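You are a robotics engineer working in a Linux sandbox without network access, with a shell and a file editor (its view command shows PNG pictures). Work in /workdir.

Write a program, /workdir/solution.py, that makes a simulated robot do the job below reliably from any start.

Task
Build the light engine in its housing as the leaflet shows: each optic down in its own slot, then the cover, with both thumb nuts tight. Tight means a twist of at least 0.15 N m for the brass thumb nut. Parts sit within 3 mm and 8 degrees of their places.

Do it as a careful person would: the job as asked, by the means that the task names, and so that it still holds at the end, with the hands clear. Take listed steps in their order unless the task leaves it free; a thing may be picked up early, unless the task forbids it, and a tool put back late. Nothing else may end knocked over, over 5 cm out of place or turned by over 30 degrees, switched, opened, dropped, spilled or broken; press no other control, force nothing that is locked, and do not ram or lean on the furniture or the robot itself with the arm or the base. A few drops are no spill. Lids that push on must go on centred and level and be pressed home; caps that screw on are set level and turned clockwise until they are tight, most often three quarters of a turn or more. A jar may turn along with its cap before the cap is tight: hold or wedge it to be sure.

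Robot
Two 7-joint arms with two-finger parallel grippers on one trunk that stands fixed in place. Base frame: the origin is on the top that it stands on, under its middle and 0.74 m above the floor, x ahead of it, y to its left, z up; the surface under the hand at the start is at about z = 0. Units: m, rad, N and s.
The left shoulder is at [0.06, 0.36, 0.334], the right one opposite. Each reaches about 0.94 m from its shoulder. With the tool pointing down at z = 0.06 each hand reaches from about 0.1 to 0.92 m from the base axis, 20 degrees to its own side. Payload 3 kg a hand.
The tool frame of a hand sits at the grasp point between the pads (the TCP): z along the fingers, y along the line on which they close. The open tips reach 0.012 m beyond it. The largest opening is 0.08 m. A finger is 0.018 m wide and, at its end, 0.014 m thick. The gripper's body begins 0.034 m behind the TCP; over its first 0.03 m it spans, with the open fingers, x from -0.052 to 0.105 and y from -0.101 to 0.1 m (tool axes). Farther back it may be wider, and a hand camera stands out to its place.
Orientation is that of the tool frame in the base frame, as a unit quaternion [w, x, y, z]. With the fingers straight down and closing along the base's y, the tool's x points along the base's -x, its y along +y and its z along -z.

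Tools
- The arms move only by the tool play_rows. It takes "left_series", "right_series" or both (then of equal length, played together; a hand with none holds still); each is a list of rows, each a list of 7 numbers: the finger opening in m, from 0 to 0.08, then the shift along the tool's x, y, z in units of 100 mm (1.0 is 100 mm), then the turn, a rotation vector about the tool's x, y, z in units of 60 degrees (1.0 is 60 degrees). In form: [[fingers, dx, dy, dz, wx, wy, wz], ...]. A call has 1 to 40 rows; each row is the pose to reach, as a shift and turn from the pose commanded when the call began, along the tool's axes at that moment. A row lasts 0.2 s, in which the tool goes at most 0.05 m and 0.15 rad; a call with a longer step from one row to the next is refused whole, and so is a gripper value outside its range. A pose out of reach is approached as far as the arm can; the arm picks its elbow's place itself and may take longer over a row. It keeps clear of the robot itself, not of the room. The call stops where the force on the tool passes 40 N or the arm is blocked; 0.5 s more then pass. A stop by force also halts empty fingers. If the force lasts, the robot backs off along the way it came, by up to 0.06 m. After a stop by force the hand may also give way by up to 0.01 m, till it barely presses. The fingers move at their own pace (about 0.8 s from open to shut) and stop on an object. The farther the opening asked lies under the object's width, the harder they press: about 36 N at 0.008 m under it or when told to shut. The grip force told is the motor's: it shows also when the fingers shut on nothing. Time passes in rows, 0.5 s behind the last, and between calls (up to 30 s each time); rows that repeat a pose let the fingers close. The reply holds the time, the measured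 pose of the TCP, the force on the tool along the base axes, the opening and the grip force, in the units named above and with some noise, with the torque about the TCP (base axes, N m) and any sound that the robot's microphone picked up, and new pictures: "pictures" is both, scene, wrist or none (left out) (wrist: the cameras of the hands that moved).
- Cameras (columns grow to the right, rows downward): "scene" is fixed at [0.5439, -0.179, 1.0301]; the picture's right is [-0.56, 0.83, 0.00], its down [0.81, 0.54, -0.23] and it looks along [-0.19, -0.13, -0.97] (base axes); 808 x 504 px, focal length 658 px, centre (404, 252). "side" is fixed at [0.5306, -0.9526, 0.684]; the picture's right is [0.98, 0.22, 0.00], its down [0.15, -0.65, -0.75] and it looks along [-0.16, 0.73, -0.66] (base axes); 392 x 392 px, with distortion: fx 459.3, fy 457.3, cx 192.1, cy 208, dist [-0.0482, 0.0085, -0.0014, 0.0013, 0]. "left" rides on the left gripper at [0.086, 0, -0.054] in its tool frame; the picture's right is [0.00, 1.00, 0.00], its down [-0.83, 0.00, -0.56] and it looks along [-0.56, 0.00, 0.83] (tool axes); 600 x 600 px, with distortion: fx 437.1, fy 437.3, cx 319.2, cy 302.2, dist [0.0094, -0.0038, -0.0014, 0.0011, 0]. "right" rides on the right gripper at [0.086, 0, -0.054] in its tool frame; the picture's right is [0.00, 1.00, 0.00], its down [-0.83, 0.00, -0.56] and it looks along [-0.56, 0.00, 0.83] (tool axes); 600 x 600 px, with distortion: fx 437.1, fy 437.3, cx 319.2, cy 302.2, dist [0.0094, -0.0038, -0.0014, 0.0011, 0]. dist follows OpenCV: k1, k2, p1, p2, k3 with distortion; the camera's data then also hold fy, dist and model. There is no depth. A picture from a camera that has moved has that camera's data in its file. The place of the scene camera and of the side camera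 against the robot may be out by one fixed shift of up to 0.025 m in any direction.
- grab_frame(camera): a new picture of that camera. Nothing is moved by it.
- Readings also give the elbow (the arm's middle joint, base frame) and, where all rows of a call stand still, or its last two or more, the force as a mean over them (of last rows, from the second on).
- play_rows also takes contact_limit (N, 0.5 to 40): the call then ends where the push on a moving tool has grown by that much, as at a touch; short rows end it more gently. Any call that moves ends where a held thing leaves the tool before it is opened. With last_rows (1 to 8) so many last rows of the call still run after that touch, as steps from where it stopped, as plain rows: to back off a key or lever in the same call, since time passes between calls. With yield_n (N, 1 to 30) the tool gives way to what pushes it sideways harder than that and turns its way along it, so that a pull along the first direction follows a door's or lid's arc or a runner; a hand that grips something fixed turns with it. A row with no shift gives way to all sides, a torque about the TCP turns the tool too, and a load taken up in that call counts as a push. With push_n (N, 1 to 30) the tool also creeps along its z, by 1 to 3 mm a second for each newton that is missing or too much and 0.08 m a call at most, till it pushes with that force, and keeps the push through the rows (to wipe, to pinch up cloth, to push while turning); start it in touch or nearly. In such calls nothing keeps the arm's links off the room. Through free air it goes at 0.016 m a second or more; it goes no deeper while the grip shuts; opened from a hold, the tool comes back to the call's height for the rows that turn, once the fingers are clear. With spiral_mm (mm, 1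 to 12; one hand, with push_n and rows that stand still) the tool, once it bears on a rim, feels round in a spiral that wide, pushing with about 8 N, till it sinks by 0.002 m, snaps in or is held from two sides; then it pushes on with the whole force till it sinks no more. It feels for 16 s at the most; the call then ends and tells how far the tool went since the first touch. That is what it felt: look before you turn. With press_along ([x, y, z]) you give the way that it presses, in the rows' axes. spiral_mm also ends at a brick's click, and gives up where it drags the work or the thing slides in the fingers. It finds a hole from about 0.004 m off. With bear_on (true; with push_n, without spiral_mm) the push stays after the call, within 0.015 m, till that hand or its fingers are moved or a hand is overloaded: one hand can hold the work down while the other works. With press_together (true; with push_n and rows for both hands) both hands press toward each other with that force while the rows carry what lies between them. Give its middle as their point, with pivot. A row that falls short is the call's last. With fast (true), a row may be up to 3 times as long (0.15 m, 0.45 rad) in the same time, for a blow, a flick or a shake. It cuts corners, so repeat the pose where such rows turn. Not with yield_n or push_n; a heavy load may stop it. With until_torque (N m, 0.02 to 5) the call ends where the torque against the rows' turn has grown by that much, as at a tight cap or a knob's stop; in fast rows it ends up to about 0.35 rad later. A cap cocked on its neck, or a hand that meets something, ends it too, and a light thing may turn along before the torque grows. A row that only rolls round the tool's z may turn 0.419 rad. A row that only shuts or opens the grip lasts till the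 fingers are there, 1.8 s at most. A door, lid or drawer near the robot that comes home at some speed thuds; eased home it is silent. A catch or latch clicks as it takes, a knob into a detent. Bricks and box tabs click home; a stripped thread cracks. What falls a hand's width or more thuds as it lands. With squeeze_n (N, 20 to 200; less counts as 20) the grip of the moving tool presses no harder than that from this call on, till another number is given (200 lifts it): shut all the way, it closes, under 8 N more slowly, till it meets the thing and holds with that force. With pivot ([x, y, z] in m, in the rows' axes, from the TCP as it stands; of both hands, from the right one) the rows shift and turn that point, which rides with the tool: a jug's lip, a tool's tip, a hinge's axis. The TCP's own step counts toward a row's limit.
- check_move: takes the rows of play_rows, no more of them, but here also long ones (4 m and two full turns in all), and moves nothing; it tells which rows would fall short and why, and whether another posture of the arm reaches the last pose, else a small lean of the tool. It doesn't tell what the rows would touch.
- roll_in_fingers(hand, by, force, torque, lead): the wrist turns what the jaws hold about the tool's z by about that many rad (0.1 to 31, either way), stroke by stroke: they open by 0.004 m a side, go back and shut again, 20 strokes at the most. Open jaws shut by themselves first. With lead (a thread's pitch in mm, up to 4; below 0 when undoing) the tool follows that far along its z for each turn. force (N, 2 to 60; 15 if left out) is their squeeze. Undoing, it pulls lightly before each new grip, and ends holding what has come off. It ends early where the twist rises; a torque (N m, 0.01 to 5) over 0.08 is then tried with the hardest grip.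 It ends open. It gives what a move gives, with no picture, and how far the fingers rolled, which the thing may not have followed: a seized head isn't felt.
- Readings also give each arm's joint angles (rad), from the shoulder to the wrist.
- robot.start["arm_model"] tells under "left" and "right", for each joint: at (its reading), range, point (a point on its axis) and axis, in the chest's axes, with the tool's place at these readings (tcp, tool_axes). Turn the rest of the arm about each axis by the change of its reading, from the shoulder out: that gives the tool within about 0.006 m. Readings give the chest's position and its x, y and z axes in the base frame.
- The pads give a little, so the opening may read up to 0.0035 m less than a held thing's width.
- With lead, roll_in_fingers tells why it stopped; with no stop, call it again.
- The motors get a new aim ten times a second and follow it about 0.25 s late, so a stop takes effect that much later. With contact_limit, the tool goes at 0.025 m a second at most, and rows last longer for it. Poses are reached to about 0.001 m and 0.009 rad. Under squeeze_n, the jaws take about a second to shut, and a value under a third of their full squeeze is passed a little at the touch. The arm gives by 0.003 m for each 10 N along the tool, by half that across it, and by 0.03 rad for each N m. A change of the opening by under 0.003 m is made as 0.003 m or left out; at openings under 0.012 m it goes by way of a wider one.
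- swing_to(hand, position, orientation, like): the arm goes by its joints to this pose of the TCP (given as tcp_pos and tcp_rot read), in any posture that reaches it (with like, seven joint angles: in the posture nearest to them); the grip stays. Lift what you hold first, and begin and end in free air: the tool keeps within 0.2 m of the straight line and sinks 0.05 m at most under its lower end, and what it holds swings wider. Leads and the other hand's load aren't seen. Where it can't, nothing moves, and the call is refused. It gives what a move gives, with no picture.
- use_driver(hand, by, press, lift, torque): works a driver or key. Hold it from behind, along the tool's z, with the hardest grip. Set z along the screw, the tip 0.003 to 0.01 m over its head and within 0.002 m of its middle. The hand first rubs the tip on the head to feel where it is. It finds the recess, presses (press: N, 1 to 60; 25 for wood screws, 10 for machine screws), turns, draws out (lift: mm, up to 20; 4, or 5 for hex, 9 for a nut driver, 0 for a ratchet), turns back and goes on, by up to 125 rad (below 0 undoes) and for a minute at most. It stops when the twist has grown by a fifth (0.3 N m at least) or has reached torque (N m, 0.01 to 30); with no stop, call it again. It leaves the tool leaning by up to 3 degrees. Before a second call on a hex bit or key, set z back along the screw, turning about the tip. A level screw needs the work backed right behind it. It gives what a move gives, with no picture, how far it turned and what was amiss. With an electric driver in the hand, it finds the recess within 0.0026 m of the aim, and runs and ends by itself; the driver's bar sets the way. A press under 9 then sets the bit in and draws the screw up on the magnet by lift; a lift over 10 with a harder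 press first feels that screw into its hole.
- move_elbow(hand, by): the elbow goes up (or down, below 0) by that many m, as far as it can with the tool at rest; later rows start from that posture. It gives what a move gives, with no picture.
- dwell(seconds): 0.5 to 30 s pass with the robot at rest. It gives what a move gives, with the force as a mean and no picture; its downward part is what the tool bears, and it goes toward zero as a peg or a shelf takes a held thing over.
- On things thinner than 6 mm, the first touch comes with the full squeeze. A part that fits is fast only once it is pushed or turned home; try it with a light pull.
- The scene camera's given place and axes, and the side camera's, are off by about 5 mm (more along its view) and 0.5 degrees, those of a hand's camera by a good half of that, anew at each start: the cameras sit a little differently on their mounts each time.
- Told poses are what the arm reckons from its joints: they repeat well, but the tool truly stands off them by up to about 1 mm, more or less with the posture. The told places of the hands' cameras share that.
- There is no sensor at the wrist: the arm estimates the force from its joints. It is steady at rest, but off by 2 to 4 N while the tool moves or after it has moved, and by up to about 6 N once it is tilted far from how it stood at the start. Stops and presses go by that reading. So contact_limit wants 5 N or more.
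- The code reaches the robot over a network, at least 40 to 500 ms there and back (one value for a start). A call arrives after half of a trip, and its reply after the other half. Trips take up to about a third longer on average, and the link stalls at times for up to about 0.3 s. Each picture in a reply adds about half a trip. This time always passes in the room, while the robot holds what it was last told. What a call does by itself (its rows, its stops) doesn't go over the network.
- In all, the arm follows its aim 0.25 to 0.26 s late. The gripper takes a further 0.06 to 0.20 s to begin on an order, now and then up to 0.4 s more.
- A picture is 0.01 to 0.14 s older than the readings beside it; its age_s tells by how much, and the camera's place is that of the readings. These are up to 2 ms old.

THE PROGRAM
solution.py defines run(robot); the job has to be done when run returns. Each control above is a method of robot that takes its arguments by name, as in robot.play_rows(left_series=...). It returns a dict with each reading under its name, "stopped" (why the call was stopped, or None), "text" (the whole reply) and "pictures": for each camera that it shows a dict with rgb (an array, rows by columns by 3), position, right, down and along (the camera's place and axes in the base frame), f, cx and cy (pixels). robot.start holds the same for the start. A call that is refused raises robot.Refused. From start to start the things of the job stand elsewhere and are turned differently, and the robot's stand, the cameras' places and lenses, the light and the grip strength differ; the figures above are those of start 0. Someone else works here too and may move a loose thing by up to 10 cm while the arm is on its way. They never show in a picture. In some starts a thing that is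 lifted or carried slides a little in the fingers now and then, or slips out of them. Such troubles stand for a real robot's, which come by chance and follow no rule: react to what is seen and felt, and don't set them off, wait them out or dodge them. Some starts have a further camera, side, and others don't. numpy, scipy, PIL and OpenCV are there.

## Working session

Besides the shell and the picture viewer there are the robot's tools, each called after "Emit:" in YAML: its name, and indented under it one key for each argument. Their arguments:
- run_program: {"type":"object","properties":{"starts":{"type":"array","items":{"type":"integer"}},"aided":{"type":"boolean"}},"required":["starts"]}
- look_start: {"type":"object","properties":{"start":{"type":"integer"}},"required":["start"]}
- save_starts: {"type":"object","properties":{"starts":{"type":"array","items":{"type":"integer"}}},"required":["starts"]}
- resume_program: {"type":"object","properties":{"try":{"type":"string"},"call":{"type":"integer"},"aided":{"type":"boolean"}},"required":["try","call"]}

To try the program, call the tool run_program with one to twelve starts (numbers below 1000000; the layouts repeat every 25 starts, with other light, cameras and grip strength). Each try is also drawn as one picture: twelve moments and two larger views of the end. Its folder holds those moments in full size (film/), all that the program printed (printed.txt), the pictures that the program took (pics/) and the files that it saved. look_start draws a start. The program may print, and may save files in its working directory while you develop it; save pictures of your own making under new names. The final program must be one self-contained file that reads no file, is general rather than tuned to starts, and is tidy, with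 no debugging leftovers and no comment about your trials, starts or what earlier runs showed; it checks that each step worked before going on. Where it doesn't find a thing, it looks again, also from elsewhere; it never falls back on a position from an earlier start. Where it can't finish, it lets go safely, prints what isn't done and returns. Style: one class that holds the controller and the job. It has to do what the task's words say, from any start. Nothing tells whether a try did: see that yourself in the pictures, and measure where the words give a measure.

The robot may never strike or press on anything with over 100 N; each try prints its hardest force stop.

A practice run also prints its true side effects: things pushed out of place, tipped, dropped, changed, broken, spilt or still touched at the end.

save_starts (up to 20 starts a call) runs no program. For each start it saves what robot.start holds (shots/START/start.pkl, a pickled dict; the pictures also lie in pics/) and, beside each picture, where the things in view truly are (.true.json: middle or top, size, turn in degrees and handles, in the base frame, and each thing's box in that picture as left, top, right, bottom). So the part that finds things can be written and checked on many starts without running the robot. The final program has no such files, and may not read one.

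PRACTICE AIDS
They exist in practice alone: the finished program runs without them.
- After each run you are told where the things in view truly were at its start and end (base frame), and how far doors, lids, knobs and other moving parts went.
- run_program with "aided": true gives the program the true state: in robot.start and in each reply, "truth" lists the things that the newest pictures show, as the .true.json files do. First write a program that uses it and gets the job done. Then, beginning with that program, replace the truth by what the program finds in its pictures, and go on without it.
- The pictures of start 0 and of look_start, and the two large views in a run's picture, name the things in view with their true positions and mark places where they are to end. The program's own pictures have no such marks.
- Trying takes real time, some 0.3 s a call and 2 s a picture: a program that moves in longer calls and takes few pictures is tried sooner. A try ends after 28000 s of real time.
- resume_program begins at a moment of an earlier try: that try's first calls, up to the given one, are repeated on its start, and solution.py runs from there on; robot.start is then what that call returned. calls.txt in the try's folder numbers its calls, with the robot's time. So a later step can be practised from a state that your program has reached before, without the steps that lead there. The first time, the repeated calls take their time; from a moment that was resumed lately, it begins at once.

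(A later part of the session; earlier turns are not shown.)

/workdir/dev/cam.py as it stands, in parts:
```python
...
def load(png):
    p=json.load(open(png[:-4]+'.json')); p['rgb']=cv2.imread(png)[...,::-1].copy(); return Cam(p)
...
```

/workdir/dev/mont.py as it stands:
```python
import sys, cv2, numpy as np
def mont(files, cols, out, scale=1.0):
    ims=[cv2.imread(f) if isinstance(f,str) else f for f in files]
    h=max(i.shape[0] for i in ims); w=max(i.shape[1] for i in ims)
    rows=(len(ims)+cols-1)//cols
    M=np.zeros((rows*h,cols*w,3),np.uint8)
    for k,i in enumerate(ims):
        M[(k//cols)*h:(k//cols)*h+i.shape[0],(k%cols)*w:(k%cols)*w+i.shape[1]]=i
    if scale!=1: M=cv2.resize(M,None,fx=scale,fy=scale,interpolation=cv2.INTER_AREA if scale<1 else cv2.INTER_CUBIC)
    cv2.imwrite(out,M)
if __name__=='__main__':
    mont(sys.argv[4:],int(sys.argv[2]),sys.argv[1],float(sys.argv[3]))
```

```bash
cd /workdir && cat src/c_vision.py && cat dev/off.py dev/base.py
```

```text
# ---------------------------------------------------------------- vision


def project(view, points, frame=None):
    """Pixels of points in the base frame."""
    frame = view.frame if frame is None else frame
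    local = (points - frame[:3, 3]) @ frame[:3, :3]
    depth = np.maximum(local[..., 2], 1.0)
    x, y = local[..., 0] / depth, local[..., 1] / depth
    k1, k2, p1, p2, k3 = view.dist
    u, v = np.clip(x, -1, 1), np.clip(y, -1, 1)
    r = u * u + v * v
    gain = 1 + r * (k1 + r * (k2 + r * k3))
    return np.stack([view.fx * (x * gain + 2 * p1 * u * v + p2 * (r + 2 * u * u)) + view.cx,
                     view.fy * (y * gain + p1 * (r + 2 * v * v) + 2 * p2 * u * v) + view.cy], axis=-1)


def inside(view, pixels, border=3):
    size = np.array(view.image.shape[1::-1])
    return ((pixels > border) & (pixels < size - 1 - border)).all(axis=-1)


def colours_at(image, pixels):
    return cv2.remap(image, pixels.astype(np.float32), None, cv2.INTER_LINEAR,
                     borderMode=cv2.BORDER_REPLICATE)


def tones(ratios):
    """Lightness and two hues, all of them zero for the bare table."""
    red, green, blue = np.moveaxis(np.log((np.asarray(ratios, np.float32) + .25) / 1.25), -1, 0)
    return np.stack([(red + green + blue) / 3, 2 * (red - green), red + green - 2 * blue], axis=-1)


def plan_view(view, centre, radius, cell, covered):
    """The picture laid onto the table, as tones; what the covered boxes hide is blanked."""
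    steps = np.arange(-int(radius / cell), int(radius / cell) + 1) * cell
    grid = np.stack(np.broadcast_arrays(centre[0] + steps, centre[1] + steps[:, None], 0.0), axis=-1)
    eye = view.frame[:3, 3]
    pixels = project(view, grid)
    seen = inside(view, pixels) & (norm(grid[..., :2] - eye[:2], axis=-1) < 1.7 * eye[2])
    thin = max(1, round(4 / cell))
    clear = seen[::thin, ::thin].copy()
    clear[clear] = ~blocked(eye, grid[::thin, ::thin][clear], covered, 3.0).any(axis=0)
    seen &= np.kron(clear, np.ones((thin, thin), bool))[:len(steps), :len(steps)]
    if seen.sum() < 100:
        return None
    blur = max(.4, .4 * cell * view.fx / eye[2])
    flat = colours_at(cv2.GaussianBlur(view.image, (0, 0), blur), pixels)
    values = tones(flat / view.table)
    bare = seen & (np.abs(values[..., 0]) < .4) & (norm(values[..., 1:], axis=-1) < .12)
    window = (int(120 / cell),) * 2
    share = cv2.blur(bare.astype(np.float32), window)[..., None]
    values -= cv2.blur(values * bare[..., None], window) / (share + .02)
    return Record(values=values * seen[..., None], grid=grid, cell=cell, eye=eye, seen=seen)


def sketch(form, pose, plan, anchor, half):
    """Draws a shape as the plan view would show it; gives its tones and the area around it."""
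    image = np.zeros((2 * half + 1, 2 * half + 1, 4), np.float32)
    eye = plan.eye
    points = carry(pose, form.points)
    cast = eye[:2] + (points[:, :2] - eye[:2]) * eye[2] / np.maximum(eye[2] - points[:, 2:], 20)
    pixels = np.round(((cast - anchor) / plan.cell + half) * 16).astype(np.int32)
    groups = np.split(pixels, np.cumsum([len(s.points) for s in form.solids])[:-1])
    paints = tones([s.colour for s in form.solids]).tolist()
    centres = carry(pose, form.frames[:, :3, 3])
    for index in np.argsort(centres[:, 2] - .001 * norm(centres - eye, axis=1)):
        cv2.fillConvexPoly(image, cv2.convexHull(groups[index]), (*paints[index], 1), cv2.LINE_8, 4)
    area = cv2.dilate(image[..., 3], cv2.getStructuringElement(cv2.MORPH_ELLIPSE, (9, 9)))
    return cv2.GaussianBlur(image[..., :3], (0, 0), .6), area


def detect(view, form, centre, radius, covered, rest=np.eye(4)):
    """Seeks a shape that rests on the table; gives (likeness, pose) pairs, the best first."""
    points = carry(rest, form.points)
    size, height = norm(points[:, :2], axis=1).max(), min(points[:, 2].max(), 50)
    cell = float(np.clip(size / 20, 1.5, 5))
    half = int((size + 1.5 * height) / cell) + 6
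    tile = int(np.clip(3 * cell * view.frame[2, 3] / height, 20, 250) / cell)
    plan = plan_view(view, centre, radius + (half + 2) * cell, cell, covered)
    if plan is None:
        return []
    energy = np.sum(plan.values ** 2, axis=-1)
    stir = cv2.blur(energy, (int(size / cell) + 1,) * 2)
    last = len(energy) - half - 1

    def match(row, col, reach, yaws):
        top, left = max(row - reach, half), max(col - reach, half)
        window = np.s_[top - half:min(row + reach, last) + half + 1,
                       left - half:min(col + reach, last) + half + 1]
        anchor, found = plan.grid[row, col, :2], []
        for yaw in yaws:
            image, area = sketch(form, level(*anchor, 0, yaw) @ rest, plan, anchor, half)
            shared = cv2.matchTemplate(plan.values[window], image, cv2.TM_CCORR)
            total = cv2.matchTemplate(energy[window], area, cv2.TM_CCORR) + np.sum(image ** 2)
            _, best, _, (x, y) = cv2.minMaxLoc(2 * shared / total)
            found.append((best, top + y, left + x, yaw))
        return max(found)

    pace = float(np.clip(1200 / size, 7.5, 22.5))
    starts = range(min(half + tile, len(energy) // 2), last + tile, 2 * tile)
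    rough = [match(min(row, last), min(col, last), tile, np.arange(0, max(form.period, 1), pace))
             for row, col in product(starts, repeat=2)
             if stir[max(row - tile, 0):row + tile, max(col - tile, 0):col + tile].max() > .012]
    results = []
    for _, row, col, yaw in sorted(rough, reverse=True)[:4]:
        likeness, row, col, yaw = match(row, col, 6, yaw + pace * np.linspace(-.75, .75, 7))
        results.append((likeness, level(*plan.grid[row, col], yaw) @ rest))
    return sorted(results, key=lambda result: -result[0])


def outline_samples(view, form, pose, covered):
    """Visible points on the outlines of a shape's solids, with their outward normals."""
    points, normals, owners = [], [], []
    for index, piece in enumerate(form.solids):
        if not piece.outline:
            continue
        corners = project(view, carry(pose, piece.points))
        ring = cv2.convexHull(corners.astype(np.float32), returnPoints=False)[:, 0]
        starts, ends = piece.points[ring], piece.points[np.roll(ring, -1)]
        lengths = norm(ends - starts, axis=1)
        pitch = 4 * distance(pose @ piece.frame, view.frame) / view.fx
        marks = np.arange(pitch / 2, lengths.sum(), pitch)
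        side = np.searchsorted(np.cumsum(lengths), marks)
        share = ((np.cumsum(lengths)[side] - marks) / lengths[side])[:, None]
        keep = (lengths[side] > 11.5) | (piece.outline != "bright")
        points.append((starts[side] * share + ends[side] * (1 - share))[keep])
        normals.append(unit(ends - starts)[side][keep])
        owners.append(np.full(keep.sum(), index))
    points, tangents, owners = map(np.concatenate, (points, normals, owners))
    world, eye = carry(pose, points), view.frame[:3, 3]
    pixels = project(view, world)
    normals = unit(project(view, carry(pose, points + tangents)) - pixels)[:, ::-1] * (1, -1)
    own = blocked(eye, world, boxes_of(form, pose), -.05)
    own[owners, np.arange(len(owners))] = False
    keep = inside(view, pixels) & ~own.any(axis=0) & ((world - eye) @ view.frame[:3, 2] > 20)
    keep[keep] = ~blocked(eye, world[keep] + 2 * unit(eye - world[keep]), covered, .5).any(axis=0)
    bright = np.array([s.outline == "bright" for s in form.solids])[owners]
    return Record(points=points[keep], pixels=pixels[keep], normals=normals[keep], bright=bright[keep])


def edge_strengths(view, samples, offsets):
    """How sharply the picture changes at each offset along each sample's normal."""
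    reach = np.r_[offsets[0] - 1, offsets[0] - .5, offsets, offsets[-1] + .5, offsets[-1] + 1]
    line = samples.pixels[:, None] + reach[:, None] * samples.normals[:, None]
    along = (samples.normals[:, ::-1] * (1, -1))[:, None]
    profile = np.mean([colours_at(view.image, line + k * along) for k in (-2, -1, 0, 1, 2)], axis=0)
    profile = np.sqrt(profile / view.table + .1)
    change = profile[:, :-4] - profile[:, 4:]
    lighter = change.mean(axis=2)
    strength = np.sqrt(lighter ** 2 + 2 * np.sum((change - lighter[..., None]) ** 2, axis=2))
    return np.where(samples.bright[:, None] & (lighter < 0), 0, strength)


def edge_peaks(strength, offsets):
    """The exact offset of each local maximum, and its worth from 0 to 1."""
    before, here, after = strength[:, :-2], strength[:, 1:-1], strength[:, 2:]
    peak = (here >= before) & (here > after) & (here > .012)
    exact = offsets[1:-1] + .25 * (before - after) / np.minimum(before - 2 * here + after, -1e-6) * peak
    rival = cv2.dilate(here, np.ones((1, 13), np.uint8))
    return exact, peak * here / (here + .03) * np.sqrt(here / (rival + 1e-6))


def fit(views, form, pose, slack, covered, axes=np.eye(4)):
    """Moves a shape until its outline lies on the edges in the pictures.

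    slack holds the doubt about the pose along and about the given axes. The result
    tells the pose, the share of the outline that met an edge, and the matches.
    """
    pivot = axes.copy()
    pivot[:3, 3] = carry(pose, form.middle)
    slack = np.asarray(slack, float)
    dice = np.random.default_rng(0)
    step, result = np.zeros(6), Record(pose=pose, support=0.0, count=0, matches=[])
    for stage in range(4):
        current = pivot @ nudge(step * slack) @ inv(pivot) @ pose
        seen = [(v, outline_samples(v, form, current, joined([covered, v.robot]))) for v in views]
        seen = [(view, samples) for view, samples in seen if len(samples.points)]
        if sum(len(samples.points) for _, samples in seen) < 12:
            return result
        moves = [pivot @ nudge((step + .01 * e) * slack) @ inv(pivot) @ pose for e in np.eye(6)]
        slopes = np.concatenate([
            np.stack([np.sum((project(view, carry(m, s.points)) - s.pixels) * s.normals, axis=1)
                      for m in moves], axis=1) * 100 for view, s in seen])
        spread = (1.0, .3, 0, 0)[stage]
        reach = int(np.clip(2.5 * spread * norm(slopes, axis=1).max(), 6, 60))
        offsets = np.arange(-reach, reach + .1, .5)
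        exact, worth = edge_peaks(np.concatenate([edge_strengths(*pair, offsets) for pair in seen]), offsets)
        rows, change = np.arange(len(worth)), np.zeros(6)
        for scale, blur in ((spread, 1.8), (spread / 3, 1.2), (spread / 8, .8)) if spread else ():
            field = np.max([np.roll(worth, k, axis=1) * np.exp(-(k / 2 / blur) ** 2 / 2)
                            for k in range(-8, 9)], axis=0)
            field[:, [0, -1]] = 0
            trials = np.vstack([change, change + scale * dice.standard_normal((3000, 6))])
            some = rows[::len(rows) // 300 + 1]
            cells = np.clip(np.round(2 * (trials @ slopes[some].T + reach)) - 1, 0, worth.shape[1] - 1)
            merit = field[some, cells.astype(int)].mean(axis=1)
            change = trials[np.argmax(merit - .004 * np.sum((step + trials)[:, slack > 0] ** 2, axis=1))]
        for width in (1.5, 1.0, .7, .7):
            misses = exact - (slopes @ change)[:, None]
            best = np.argmax(worth * np.exp(-(misses / (2 * width)) ** 2 / 2), axis=1)
            miss, target = misses[rows, best], exact[rows, best]
            weight = worth[rows, best] / (1 + (miss / width) ** 2) ** 2
            normal = slopes.T @ (slopes * weight[:, None]) + np.eye(6)
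            change = np.linalg.solve(normal, slopes.T @ (weight * target) - step)
        step = step + change
    met = (np.abs(miss) < 1.2) & (worth[rows, best] > .3)
    cuts = np.cumsum([len(samples.points) for _, samples in seen])[:-1]
    matches = [Record(view=view, points=s.points[ok], normals=s.normals[ok],
                      pixels=(s.pixels + offset[:, None] * s.normals)[ok])
               for (view, s), ok, offset in zip(seen, np.split(met, cuts), np.split(target, cuts))]
    return Record(pose=pivot @ nudge(step * slack) @ inv(pivot) @ pose, support=met.mean(),
                  count=len(met), matches=matches, doubt=np.sqrt(np.diag(inv(normal))) * slack)


import json,glob,time,sys,pickle
for f in ('a_geom','b_shapes','c_vision'): exec(compile(open(f'/workdir/src/{f}.py').read(),f,'exec'))
sys.path.insert(0,'/workdir/dev')
from mont import mont
np.set_printoptions(precision=2,suppress=True,linewidth=170)
MOUNT=shift(86,0,-54); MOUNT[:3,:3]=np.array([[0,1,0],[-.827,0,-.5622],[-.5622,0,.827]]).T
NONE=joined([])
def mk(png,delta=np.eye(4),gap=80,table=None):
    p=json.load(open(png[:-4]+'.json')); im=cv2.imread(png)[...,::-1].astype(np.float32)
    T=shift(*np.array(p['position'])*1e3); T[:3,:3]=Rotation.from_matrix(np.array([p['right'],p['down'],p['along']]).T).as_matrix()
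    v=Record(image=im,told=T,frame=T@delta,fx=p['f'],fy=p.get('fy',p['f']),cx=p['cx'],cy=p['cy'],dist=p.get('dist',[0]*5),robot=NONE)
    v.table=np.median(im.reshape(-1,3),0) if table is None else np.array(table,np.float32)
    if 'left' in png or 'right' in png:
        v.tool=T@inv(MOUNT); b=boxes_of(hand_shape(gap),v.tool); v.robot=(b[0][:6],b[1][:6])
    return v
def ps(T):
    e=Rotation.from_matrix(T[:3,:3]).as_euler('xyz',degrees=True); return '[%.2f %.2f %.2f | %.2f %.2f %.2f]'%(*T[:3,3],*e)
def draw(v,items,z=1,cov=NONE):
    im=cv2.resize(v.image[...,::-1].clip(0,255).astype(np.uint8),None,fx=z,fy=z,interpolation=cv2.INTER_CUBIC)
    for form,T in items:
        for p in outline_samples(v,form,T,joined([cov,v.robot])).pixels: cv2.circle(im,tuple(np.round(((p+.5)*z-.5)*4).astype(int).tolist()),3,(0,255,0),-1,8,2)
    return im
import numpy as np, pickle, cv2
from scipy.spatial.transform import Rotation as Rot
np.set_printoptions(precision=4,suppress=True,linewidth=160)
def down(head,tilt=0):
    return Rot.from_euler('z',head,degrees=True).as_matrix()@np.diag([-1.,1,-1])@Rot.from_euler('y',tilt,degrees=True).as_matrix()
class X:
    def __init__(s,robot):
        s.r=robot; s.s=robot.start; s.cmd={h:s.pose(h) for h in('left','right')}; s.g={h:s.s[h+'_finger_gap'] for h in('left','right')}
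    def pose(s,h):
        q=s.s[h+'_tcp_rot']; return np.array(s.s[h+'_tcp_pos']),Rot.from_quat(q[1:]+q[:1]).as_matrix()
    def move(s,h,p,R=None,g=None,step=.045,hold=0,quiet=False,**k):
        p0,R0=s.cmd[h]; p=np.array(p,float); R=R0 if R is None else R
        if g is not None: s.g[h]=g
        n=max(1,int(np.ceil(max(np.linalg.norm(p-p0)/step,np.linalg.norm(Rot.from_matrix(R0.T@R).as_rotvec())/.14))))
        while n>0:
            m=min(n,40-hold); p0,R0=s.cmd[h]
            d=R0.T@(p-p0); w=Rot.from_matrix(R0.T@R).as_rotvec()
            rows=[[s.g[h],*(d*10*i/n),*(w/(np.pi/3)*i/n)] for i in range(1,m+1)]
            rows+=[rows[-1]]*hold
            s.s=s.r.play_rows(**{h+'_series':[[float(v) for v in r] for r in rows]},**k)
            if s.s['stopped']:
                print('STOP',s.s['stopped']); s.cmd[h]=s.pose(h); break
            s.cmd[h]=(p0+R0@d*m/n,R0@Rot.from_rotvec(w*m/n).as_matrix()); n-=m
        a,B=s.pose(h)
        if not quiet: print(h,'at',a,'err',(a-p)*1e3,Rot.from_matrix(B@R.T).as_rotvec()*1e3,'F',s.s[h+'_wrist_force'],'gap',s.s[h+'_finger_gap'],s.s[h+'_grasp_force'],s.s[h+'_joint angles'])
        return s.s
    def view(s,h,t,head,dist,tilt=0):
        R=down(head,tilt); c=np.array(t)-R@np.array([-.5622,0,.827])*dist
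        s.move(h,c-R@np.array([.086,0,-.054]),R,hold=1)
        return s.r.grab_frame(camera=h)
    def check(s,h,poses,g=.08):
        p0,R0=s.cmd[h]
        rows=[[g,*(R0.T@(np.array(p)-p0)*10),*(Rot.from_matrix(R0.T@R).as_rotvec()/(np.pi/3))] for p,R in poses]
        try: return s.r.check_move(**{h+'_series':[[float(v) for v in r] for r in rows]})
        except s.r.Refused as e: return {'text':'REFUSED '+str(e)}
```

```bash
cd /workdir && cat dev/t2.py dev/t1.py dev/show.py; cat solution.py; ls runs runs/* | head -60
```

```text
from off import *
D='/workdir/runs/005_start6/pics/'
TB=(130,133,141)
V=lambda i,d=np.eye(4):mk(D+f'{i:03d}_right.png',d,table=TB)
def calib(ids,H):
    x=np.zeros(12); ms=[]
        v=V(i,nudge(x[:6])); t=time.time()
        f=fit([v],HOUSING,H@nudge(x[6:]),(3,3,3,.3,.3,.7) if k<3 else (1,1,1,.3,.3,.3),NONE); ms+=f.matches
        def res(x):
            r=[np.sum((project(m.view,carry(H@nudge(x[6:]),m.points),m.view.told@nudge(x[:6]))-m.pixels)*m.normals,1)*.5 for m in ms]
            return np.concatenate(r+[x/[3,3,4,.3,.3,.3,30,30,1,.1,.1,3]])
        x=least_squares(res,x).x
        print(i,round(f.support,2),f.count,x[:6],ps(H@nudge(x[6:])),round(np.std(res(x))*2,2),round(time.time()-t,2))
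    return nudge(x[:6]),H@nudge(x[6:])
if __name__=='__main__':
    calib([50,35,40,45,27,3],level(371,-283,0,-45.3))
    d,H=calib([50,37,42,47,32,25,3,6,15,30],level(371,-283,0,-45.3))
    pickle.dump((d,H),open('cal6.pkl','wb'))
    cov=boxes_of(HOUSING,H)
    for name,T,ids in (('prism',level(411,-114,0,-153),[25,27,42,74,76,79,81]),('objective',level(340,54,0,111),[86,99,101,106]),('cover',level(205.5,-5.5,0,58.2),[99,101,104,106,108,111]),('nut',level(227,-315),[3,47,50,45])):
        for i in ids:
            f=fit([V(i,d)],KINDS[name].shape,T,(2,2,0,0,0,2),cov); g=fit([V(i,d)],KINDS[name].shape,f.pose,(2,2,2,0,0,1),cov); print(name,i,ps(f.pose),round(f.support,2),f.count,ps(g.pose),round(g.support,2))
    for i in (52,54,57,59,61,64,66,68,71):
        f=fit([V(i,d)],FULL_RACK,level(538.8,-474.8,0,-40),(2,2,2,0,0,1),cov); print(i,ps(f.pose),round(f.support,2),f.count)
    vs=[V(i,d) for i in (52,54,57,59,61,64,66,68,71)]
    R=fit(vs,FULL_RACK,f.pose,(1,1,0,0,0,.3),cov).pose
    for k,(n,p) in enumerate(HOLDERS):
        c=joined([boxes_of(RACK,R)]+[boxes_of(KINDS[m].shape,R@q) for j,(m,q) in enumerate(HOLDERS) if j!=k])
        f=fit(vs,KINDS[n].shape,R@p,(1,1,1,0,0,1),c); print(n,ps(inv(R)@f.pose),round(f.support,2))
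from off import *
ims=[]
for s in range(25):
    v=mk(f'/workdir/shots/{s}/pics/000_scene.png')
    g=np.stack(np.broadcast_arrays(np.arange(100,600,10.),np.arange(-500,500,10.)[:,None],0.),-1); px=project(v,g)
    c=colours_at(v.image,px)[inside(v,px)]; v.table=np.median(c,0)
    t=time.time(); r=detect(v,HOUSING,(350,0),600,NONE); t1=time.time()-t
    f=fit([v],HOUSING,r[0][1],(4,4,0,0,0,1.5),NONE)
    k=detect(v,FULL_RACK,f.pose[:2,3],450,boxes_of(HOUSING,f.pose)); kf=fit([v],FULL_RACK,k[0][1],(4,4,0,0,0,2),NONE)
    print(s,v.table,[round(a,2) for a,b in r],ps(f.pose),round(f.support,2),[round(a,2) for a,b in k],ps(inv(f.pose)@kf.pose),round(kf.support,2),round(t1,1),round(time.time()-t,1))
import sys,glob; sys.path.insert(0,'/workdir/dev')
from mont import *
# show.py run cols scale ids...
run=sorted(glob.glob('/workdir/runs/*'))[-1] if sys.argv[1]=='last' else glob.glob(f'/workdir/runs/{int(sys.argv[1]):03d}_*')[0]
ims=[]
for n in sys.argv[4:]:
    for f in sorted(glob.glob(f'{run}/pics/{int(n):03d}_*.png')):
        i=cv2.imread(f)
        if 'left' in f or 'right' in f: i=i[::-1,::-1].copy()
        cv2.putText(i,n,(3,14),0,.5,(0,255,255),1)
        ims.append(i)
mont(ims,int(sys.argv[2]),'/workdir/view/m1.png',float(sys.argv[3]))
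import numpy as np, pickle, cv2
from scipy.spatial.transform import Rotation as Rot
np.set_printoptions(precision=4,suppress=True,linewidth=160)
def down(head,tilt=0):
    return Rot.from_euler('z',head,degrees=True).as_matrix()@np.diag([-1.,1,-1])@Rot.from_euler('y',tilt,degrees=True).as_matrix()
class X:
    def __init__(s,robot):
        s.r=robot; s.s=robot.start; s.cmd={h:s.pose(h) for h in('left','right')}; s.g={h:s.s[h+'_finger_gap'] for h in('left','right')}
    def pose(s,h):
        q=s.s[h+'_tcp_rot']; return np.array(s.s[h+'_tcp_pos']),Rot.from_quat(q[1:]+q[:1]).as_matrix()
    def move(s,h,p,R=None,g=None,step=.045,hold=0,quiet=False,**k):
        p0,R0=s.cmd[h]; p=np.array(p,float); R=R0 if R is None else R
        if g is not None: s.g[h]=g
        n=max(1,int(np.ceil(max(np.linalg.norm(p-p0)/step,np.linalg.norm(Rot.from_matrix(R0.T@R).as_rotvec())/.14))))
        while n>0:
            m=min(n,40-hold); p0,R0=s.cmd[h]
            d=R0.T@(p-p0); w=Rot.from_matrix(R0.T@R).as_rotvec()
            rows=[[s.g[h],*(d*10*i/n),*(w/(np.pi/3)*i/n)] for i in range(1,m+1)]
            rows+=[rows[-1]]*hold
            s.s=s.r.play_rows(**{h+'_series':[[float(v) for v in r] for r in rows]},**k)
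            if s.s['stopped']:
                print('STOP',s.s['stopped']); s.cmd[h]=s.pose(h); break
            s.cmd[h]=(p0+R0@d*m/n,R0@Rot.from_rotvec(w*m/n).as_matrix()); n-=m
        a,B=s.pose(h)
        if not quiet: print(h,'at',a,'err',(a-p)*1e3,Rot.from_matrix(B@R.T).as_rotvec()*1e3,'F',s.s[h+'_wrist_force'],'gap',s.s[h+'_finger_gap'],s.s[h+'_grasp_force'],s.s[h+'_joint angles'])
        return s.s
    def view(s,h,t,head,dist,tilt=0):
        R=down(head,tilt); c=np.array(t)-R@np.array([-.5622,0,.827])*dist
        s.move(h,c-R@np.array([.086,0,-.054]),R,hold=1)
        return s.r.grab_frame(camera=h)
    def check(s,h,poses,g=.08):
        p0,R0=s.cmd[h]
        rows=[[g,*(R0.T@(np.array(p)-p0)*10),*(Rot.from_matrix(R0.T@R).as_rotvec()/(np.pi/3))] for p,R in poses]
        try: return s.r.check_move(**{h+'_series':[[float(v) for v in r] for r in rows]})
        except s.r.Refused as e: return {'text':'REFUSED '+str(e)}
def run(robot):
    x=X(robot)
    x.move('left',[.29,.16,.52],down(-45))
    o=np.array([.39,-.29,0]); u=np.array([.707,-.707,0]); v=np.array([.707,.707,0])
    def V(name,t,head,d,tilt):
        r=x.view('right',t,head,d,tilt); print(name)
    V('h',o-.05*u+.04*v,45,.33,34)
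    for a,b in ((0,0),(.05,.0),(.06,.06),(0,.06),(-.05,0),(-.06,.06),(-.12,.06),(-.18,.06)):
        V('h',o+a*u+b*v,45,.185,34)
    for a,b,h in ((-.13,.06,45),(-.13,.06,135),(-.13,.06,90),(-.1,.06,-45),(0,.03,-45),(0,.02,0),(0,.02,45),(0,.02,90),(0,.03,135),(0,.03,170)):
        V('h',o+a*u+b*v,h,.18,0)
    V('h',o-.05*u+.04*v,90,.3,10)
    c=np.array([.56,-.46,.02]); w=np.array([.643,.766,0])
    V('rack',c,50,.28,34)
    for a in (-.06,.06):
        V('rack',c+a*w,50,.19,34)
    for a,h in ((.06,50),(-.06,50),(-.06,-40),(.06,-40),(.06,-110),(-.06,-110)):
        V('rack',c+a*w,h,.17,0)
    for h,t in ((-20,0),(45,34),(60,0),(130,0)):
        V('prism',[.411,-.114,.02],h,.17,t)
    for h,t in ((160,0),(106,0),(106,34),(16,34),(16,0),(-30,0)):
        V('obj',[.345,-.046,.02],h,.17,t)
    for p,h,t,d in (([.23,.01,0],30,34,.3),([.23,.01,0],30,0,.18),([.23,.01,0],120,0,.18),([.27,.09,0],120,20,.18),([.18,-.08,0],120,34,.16),([.18,-.08,0],80,10,.14)):
        V('cover',p,h,d,t)
runs:
003_start0
004_start0
005_start6

runs/003_start0:
calls.txt
film
film.png
pics
printed.txt
solution.py

runs/004_start0:
calls.txt
film
film.png
pics
printed.txt
solution.py

runs/005_start6:
calls.txt
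film
film.png
pics
printed.txt
solution.py
```

View /workdir/start0/pics/000_scene.png

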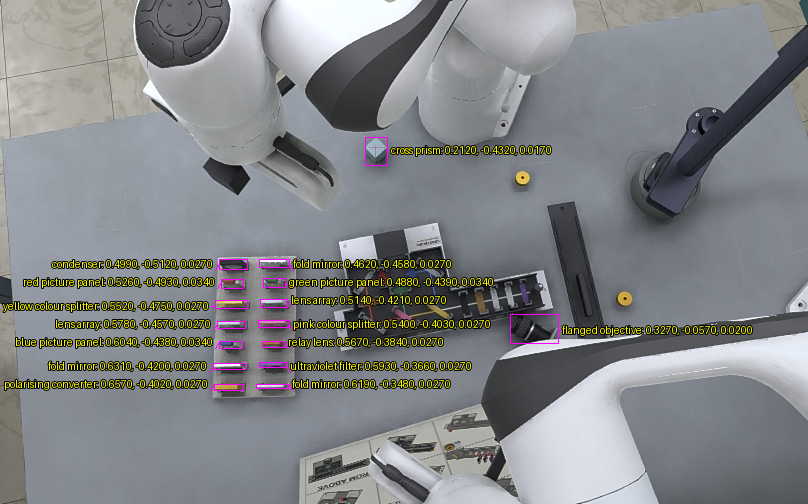

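```bash
cd /workdir && python3 dev/show.py 5 3 0.8 3 50 30 52 86 99 && cat dev/mont.py && cat runs/005_start6/calls.txt | head -20 && python3 -c "
import pickle
s=pickle.load(open('shots/0/start.pkl','rb'))
for k,v in s.items():
    if k!='pictures': print(k,str(v)[:2500])
"
```

```text
import sys, cv2, numpy as np
def mont(files, cols, out, scale=1.0):
    ims=[cv2.imread(f) if isinstance(f,str) else f for f in files]
    h=max(i.shape[0] for i in ims); w=max(i.shape[1] for i in ims)
    rows=(len(ims)+cols-1)//cols
    M=np.zeros((rows*h,cols*w,3),np.uint8)
    for k,i in enumerate(ims):
        M[(k//cols)*h:(k//cols)*h+i.shape[0],(k%cols)*w:(k%cols)*w+i.shape[1]]=i
    if scale!=1: M=cv2.resize(M,None,fx=scale,fy=scale,interpolation=cv2.INTER_AREA if scale<1 else cv2.INTER_CUBIC)
    cv2.imwrite(out,M)
if __name__=='__main__':
    mont(sys.argv[4:],int(sys.argv[2]),sys.argv[1],float(sys.argv[3]))
1 2.7 s play_rows
2 5.0 s play_rows
3 5.3 s grab_frame
4 7.1 s play_rows
5 7.3 s grab_frame
6 8.8 s play_rows
7 9.0 s grab_frame
8 10.5 s play_rows
9 10.7 s grab_frame
10 12.2 s play_rows
11 12.4 s grab_frame
12 13.8 s play_rows
13 14.1 s grab_frame
14 15.5 s play_rows
15 15.7 s grab_frame
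16 17.2 s play_rows
17 17.4 s grab_frame
18 18.8 s play_rows
19 19.1 s grab_frame
20 21.2 s play_rows
stopped None
text time: 0.0
left_tcp_pos: [0.5863, -0.0619, 0.3233]
left_tcp_rot: [0.0, 0.0, 1.0, 0.0]
left_wrist_force: [0.0, 0.0, 0.0]
left_ft_torque: [0.0, 0.0, 0.0]
left_finger_gap: 0.08
left_grasp_force: 0.1
left_joint angles: [0.712, 0.398, -0.044, 1.546, 0.017, 1.197, 0.665]
left_elbow: [0.213, 0.233, 0.5928]
right_tcp_pos: [0.4005, -0.437, 0.3718]
right_tcp_rot: [0.001, 0.0, 1.0, -0.001]
right_wrist_force: [0.0, 0.0, 0.0]
right_ft_torque: [0.0, 0.0, 0.0]
right_finger_gap: 0.08
right_grasp_force: 0.1
right_joint angles: [-0.18, -0.66, -0.037, 2.583, -0.024, 1.216, -0.199]
right_elbow: [-0.0669, -0.34, 0.6339]
chest position: [-0.0, 0.0001, 0.3339]
chest axes: [[1.0, 0.0, 0.0], [0.0, 1.0, 0.0], [0.0, 0.0, 1.0]]
time 0.0
left_tcp_pos [0.5863, -0.0619, 0.3233]
left_tcp_rot [0.0, 0.0, 1.0, 0.0]
left_wrist_force [0.0, 0.0, 0.0]
left_ft_torque [0.0, 0.0, 0.0]
left_finger_gap 0.08
left_grasp_force 0.1
left_joint angles [0.712, 0.398, -0.044, 1.546, 0.017, 1.197, 0.665]
left_elbow [0.213, 0.233, 0.5928]
right_tcp_pos [0.4005, -0.437, 0.3718]
right_tcp_rot [0.001, 0.0, 1.0, -0.001]
right_wrist_force [0.0, 0.0, 0.0]
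right_ft_torque [0.0, 0.0, 0.0]
right_finger_gap 0.08
right_grasp_force 0.1
right_joint angles [-0.18, -0.66, -0.037, 2.583, -0.024, 1.216, -0.199]
right_elbow [-0.0669, -0.34, 0.6339]
chest position [-0.0, 0.0001, 0.3339]
chest axes [[1.0, 0.0, 0.0], [0.0, 1.0, 0.0], [0.0, 0.0, 1.0]]
arm_model {'left': {'at': [0.71244, 0.39828, -0.04433, 1.54584, 0.01833, 1.19782, 0.66514], 'range': [[-2.86234, 2.86234], [-1.72788, 1.72788], [-2.86234, 2.86234], [0.10472, 3.03687], [-2.86234, 2.86234], [-0.57596, 3.12414], [-3.64774, 2.07694]], 'point': [[0.06, 0.36, 0.0], [0.06, 0.36, 0.0], [0.1527, 0.2799, 0.2913], [0.2126, 0.233, 0.2593], [0.5168, -0.0074, 0.1963], [0.5168, -0.0074, 0.1963], [0.586, -0.0617, 0.0893]], 'axis': [[0.0, 0.0, -1.0], [0.6537, 0.7568, 0.0], [-0.2935, 0.2535, -0.9217], [0.6222, 0.7827, 0.0172], [-0.7329, 0.5746, 0.3643], [0.6171, 0.7869, 0.0002], [-0.0002, 0.0, 1.0]], 'slides': [False, False, False, False, False, False, False], 'tcp': [0.5861, -0.0617, -0.0107], 'tool_axes': [[-1.0, -0.0002, -0.0002], [-0.0002, 1.0, 0.0], [0.0002, 0.0, -1.0]]}, 'right': {'at': [-0.17942, -0.65886, -0.03648, 2.58291, -0.02513, 1.2158, -0.19932], 'range': [[-2.86234, 2.86234], [-1.72788, 1.72788], [-2.86234, 2.86234], [0.10472, 3.03687], [-2.86234, 2.86234], [-0.57596, 3.12414], [-3.64774, 2.07694]], 'point': [[0.06, -0.36, 0.0], [0.06, -0.36, 0.0], [-0.1304, -0.3255, 0.2499], [-0.0668, -0.3401, 0.3004], [0.3139, -0.4192, 0.2448], [0.3139, -0.4192, 0.2448], [0.4003, -0.4368, 0.1379]], 'axis': [[0.0, 0.0, 1.0], [0.1785, 0.9839, 0.0], [-0.6024, 0.1093, 0.7907], [0.2067, 0.9782, 0.0223], [0.9195, -0.1864, -0.3462], [0.1983, 0.9802, -0.0012], [0.0012, -0.0015, -1.0]], 'slides': [False, False, False, False, False, False, False], 'tcp': [0.4004, -0.437, 0.0379], 'tool_axes': [[-1.0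, 0.0003, -0.0012], [0.0003, 1.0, -0.0015], [0.0012, -0.0015, -1.0]]}}
```

View /workdir/view/m1.png

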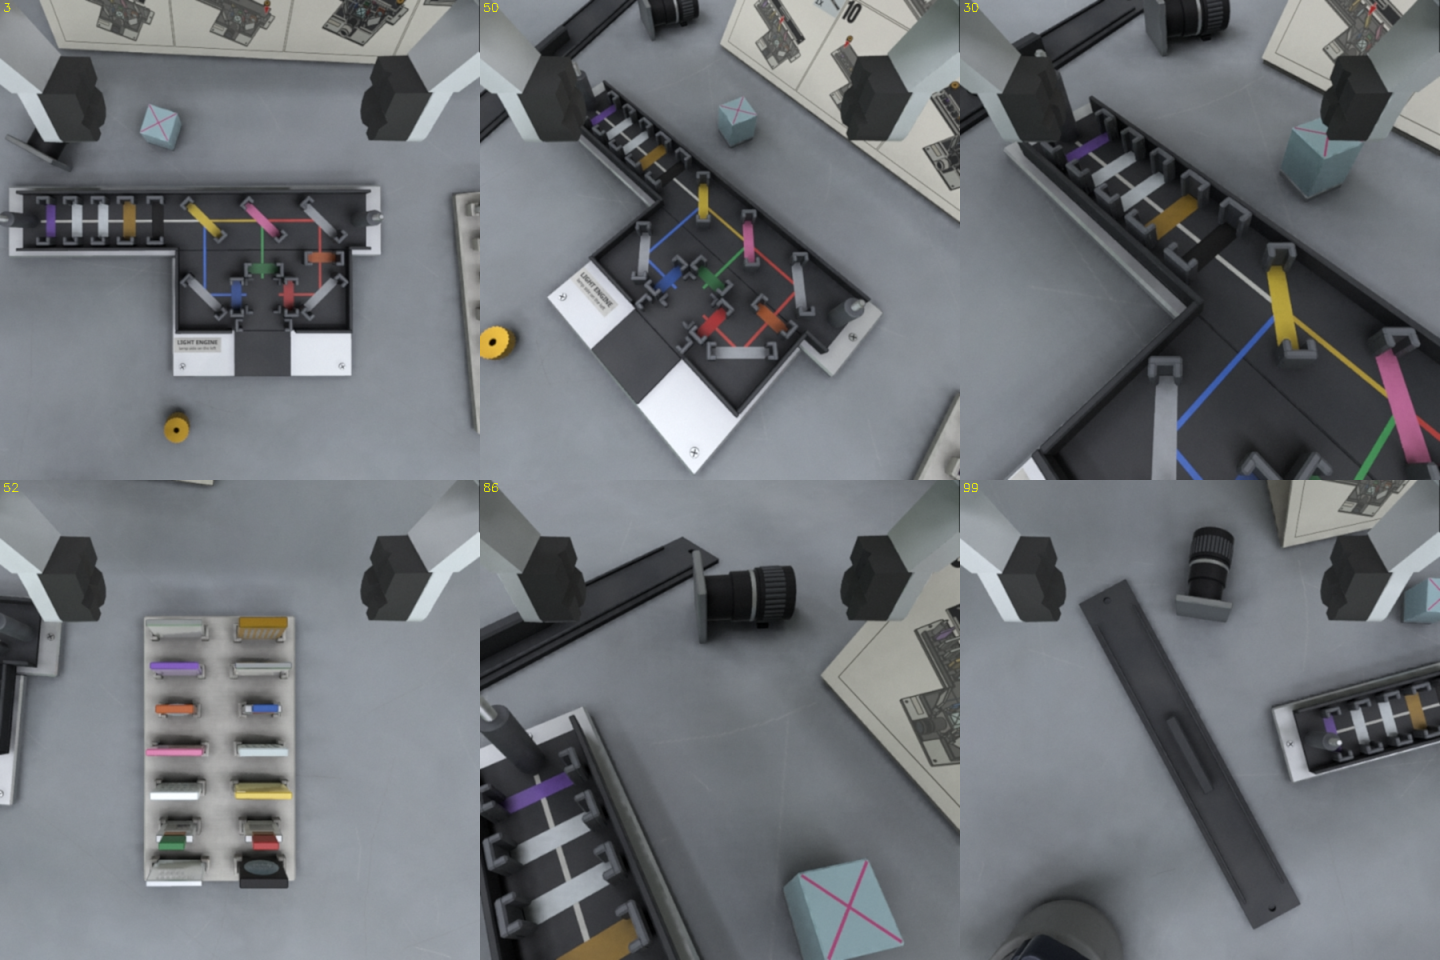

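```bash
cd /workdir && python3 - <<'E'
import glob,cv2,sys
sys.path.insert(0,'dev')
from mont import mont
fs=sorted(glob.glob('runs/005_start6/film/*'))
print(fs)
mont([fs[0],fs[-1]]+sorted(glob.glob('shots/*/pics/000_side.png'))[:2],2,'view/m1.png',.8)
E
cat shots/3/pics/000_right.json; ls -la --time-style=full-iso runs/005_start6 runs/005_start6/pics | head -14; cat runs/004_start0/printed.txt | cut -c1-260 | head -12
```

```text
['runs/005_start6/film/00_0s.png', 'runs/005_start6/film/01_10s.png', 'runs/005_start6/film/02_21s.png', 'runs/005_start6/film/03_34s.png', 'runs/005_start6/film/04_44s.png', 'runs/005_start6/film/05_57s.png', 'runs/005_start6/film/06_65s.png', 'runs/005_start6/film/07_75s.png', 'runs/005_start6/film/08_86s.png', 'runs/005_start6/film/09_97s.png', 'runs/005_start6/film/10_109s.png', 'runs/005_start6/film/11_116s.png']
{"position": [0.3175, -0.5425, 0.4267], "right": [0.0026, 1.0, 0.0052], "down": [0.8262, -0.0051, 0.5635], "along": [0.5635, 0.0028, -0.8262], "f": 437.1, "cx": 319.2, "cy": 302.2, "fy": 437.3, "dist": [0.0094, -0.0038, -0.0014, 0.0011, 0], "model": "radial", "age_s": 0.022}runs/005_start6:
total 1472
drwxr-xr-x 4 agent agent    4096 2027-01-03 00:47:53.617583101 +0000 .
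drwxr-xr-x 5 agent agent    4096 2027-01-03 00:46:29.361580021 +0000 ..
-rw-r--r-- 1 agent agent    1862 1970-01-01 00:00:00.000000000 +0000 calls.txt
drwxr-xr-x 2 agent agent    4096 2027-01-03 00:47:53.605583100 +0000 film
-rw-r--r-- 1 agent agent 1472006 1970-01-01 00:00:00.000000000 +0000 film.png
drwxr-xr-x 2 agent agent    4096 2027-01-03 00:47:48.261274314 +0000 pics
-rw-r--r-- 1 agent agent    8136 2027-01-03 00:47:48.273582905 +0000 printed.txt
-rw-r--r-- 1 agent agent    3434 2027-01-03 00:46:29.367531377 +0000 solution.py

runs/005_start6/pics:
total 19868
drwxr-xr-x 2 agent agent   4096 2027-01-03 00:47:48.261274314 +0000 .
{'stopped': None, 'text': "right hand would fall short: row 1, 2 (row 1: the arm would meet the robot's body; short by 0.027 m and 0.0 rad; another posture of the arm reaches the last pose)", 'right hand would fall short': "row 1, 2 (row 1: the arm would meet 
0.28 0 every row is in reach
0.28 90 every row is in reach
0.26 0 right hand would fall short: row 1, 2 (row 1: the arm would meet the robot's body; short by 0.019 m and 0.0 rad; another posture of the arm reaches the last pose)
0.26 90 right hand would fall short: row 1, 2 (row 1: the arm would meet the robot's body; short by 0.027 m and 0.175 rad; another posture of the arm reaches the last pose)
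0.24 0 right hand would fall short: row 1, 2 (row 1: the arm would meet the robot's body; short by 0.055 m and 0.0 rad; another posture of the arm reaches the last pose)
0.24 90 right hand would fall short: row 1, 2 (row 1: the arm would meet the robot's body; short by 0.05 m and 0.297 rad; another posture of the arm reaches the last pose)
0.22 0 right hand would fall short: row 1, 2 (row 1: the arm would meet the robot's body; short by 0.078 m and 0.0 rad; another posture of the arm reaches the last pose)
0.22 90 right hand would fall short: row 1, 2 (row 1: the arm would meet the robot's body; short by 0.069 m and 0.401 rad; another posture of the arm reaches the last pose)
0.2 0 right hand would fall short: row 1, 2 (row 1: the arm would meet the robot's body; short by 0.098 m and 0.0 rad; no clear posture reaches the last pose from here; it does with the tool turned by [-0.192, 0.192, 0.0] rad about the base axes)
0.2 90 right hand would fall short: row 1, 2 (row 1: the arm would meet the robot's body; short by 0.084 m and 0.489 rad; no clear posture reaches the last pose from here; it does with the tool turned by [-0.192, 0.192, 0.0] rad about the base axes)
0.17 0 right hand would fall short: row 1, 2 (row 1: the arm would meet the robot's body; short by 0.11 m and 0.0 rad; no clear posture reaches the last pose from here; it does with the tool turned by [0.0, 0.524, 0.0] rad about the base axes)
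```

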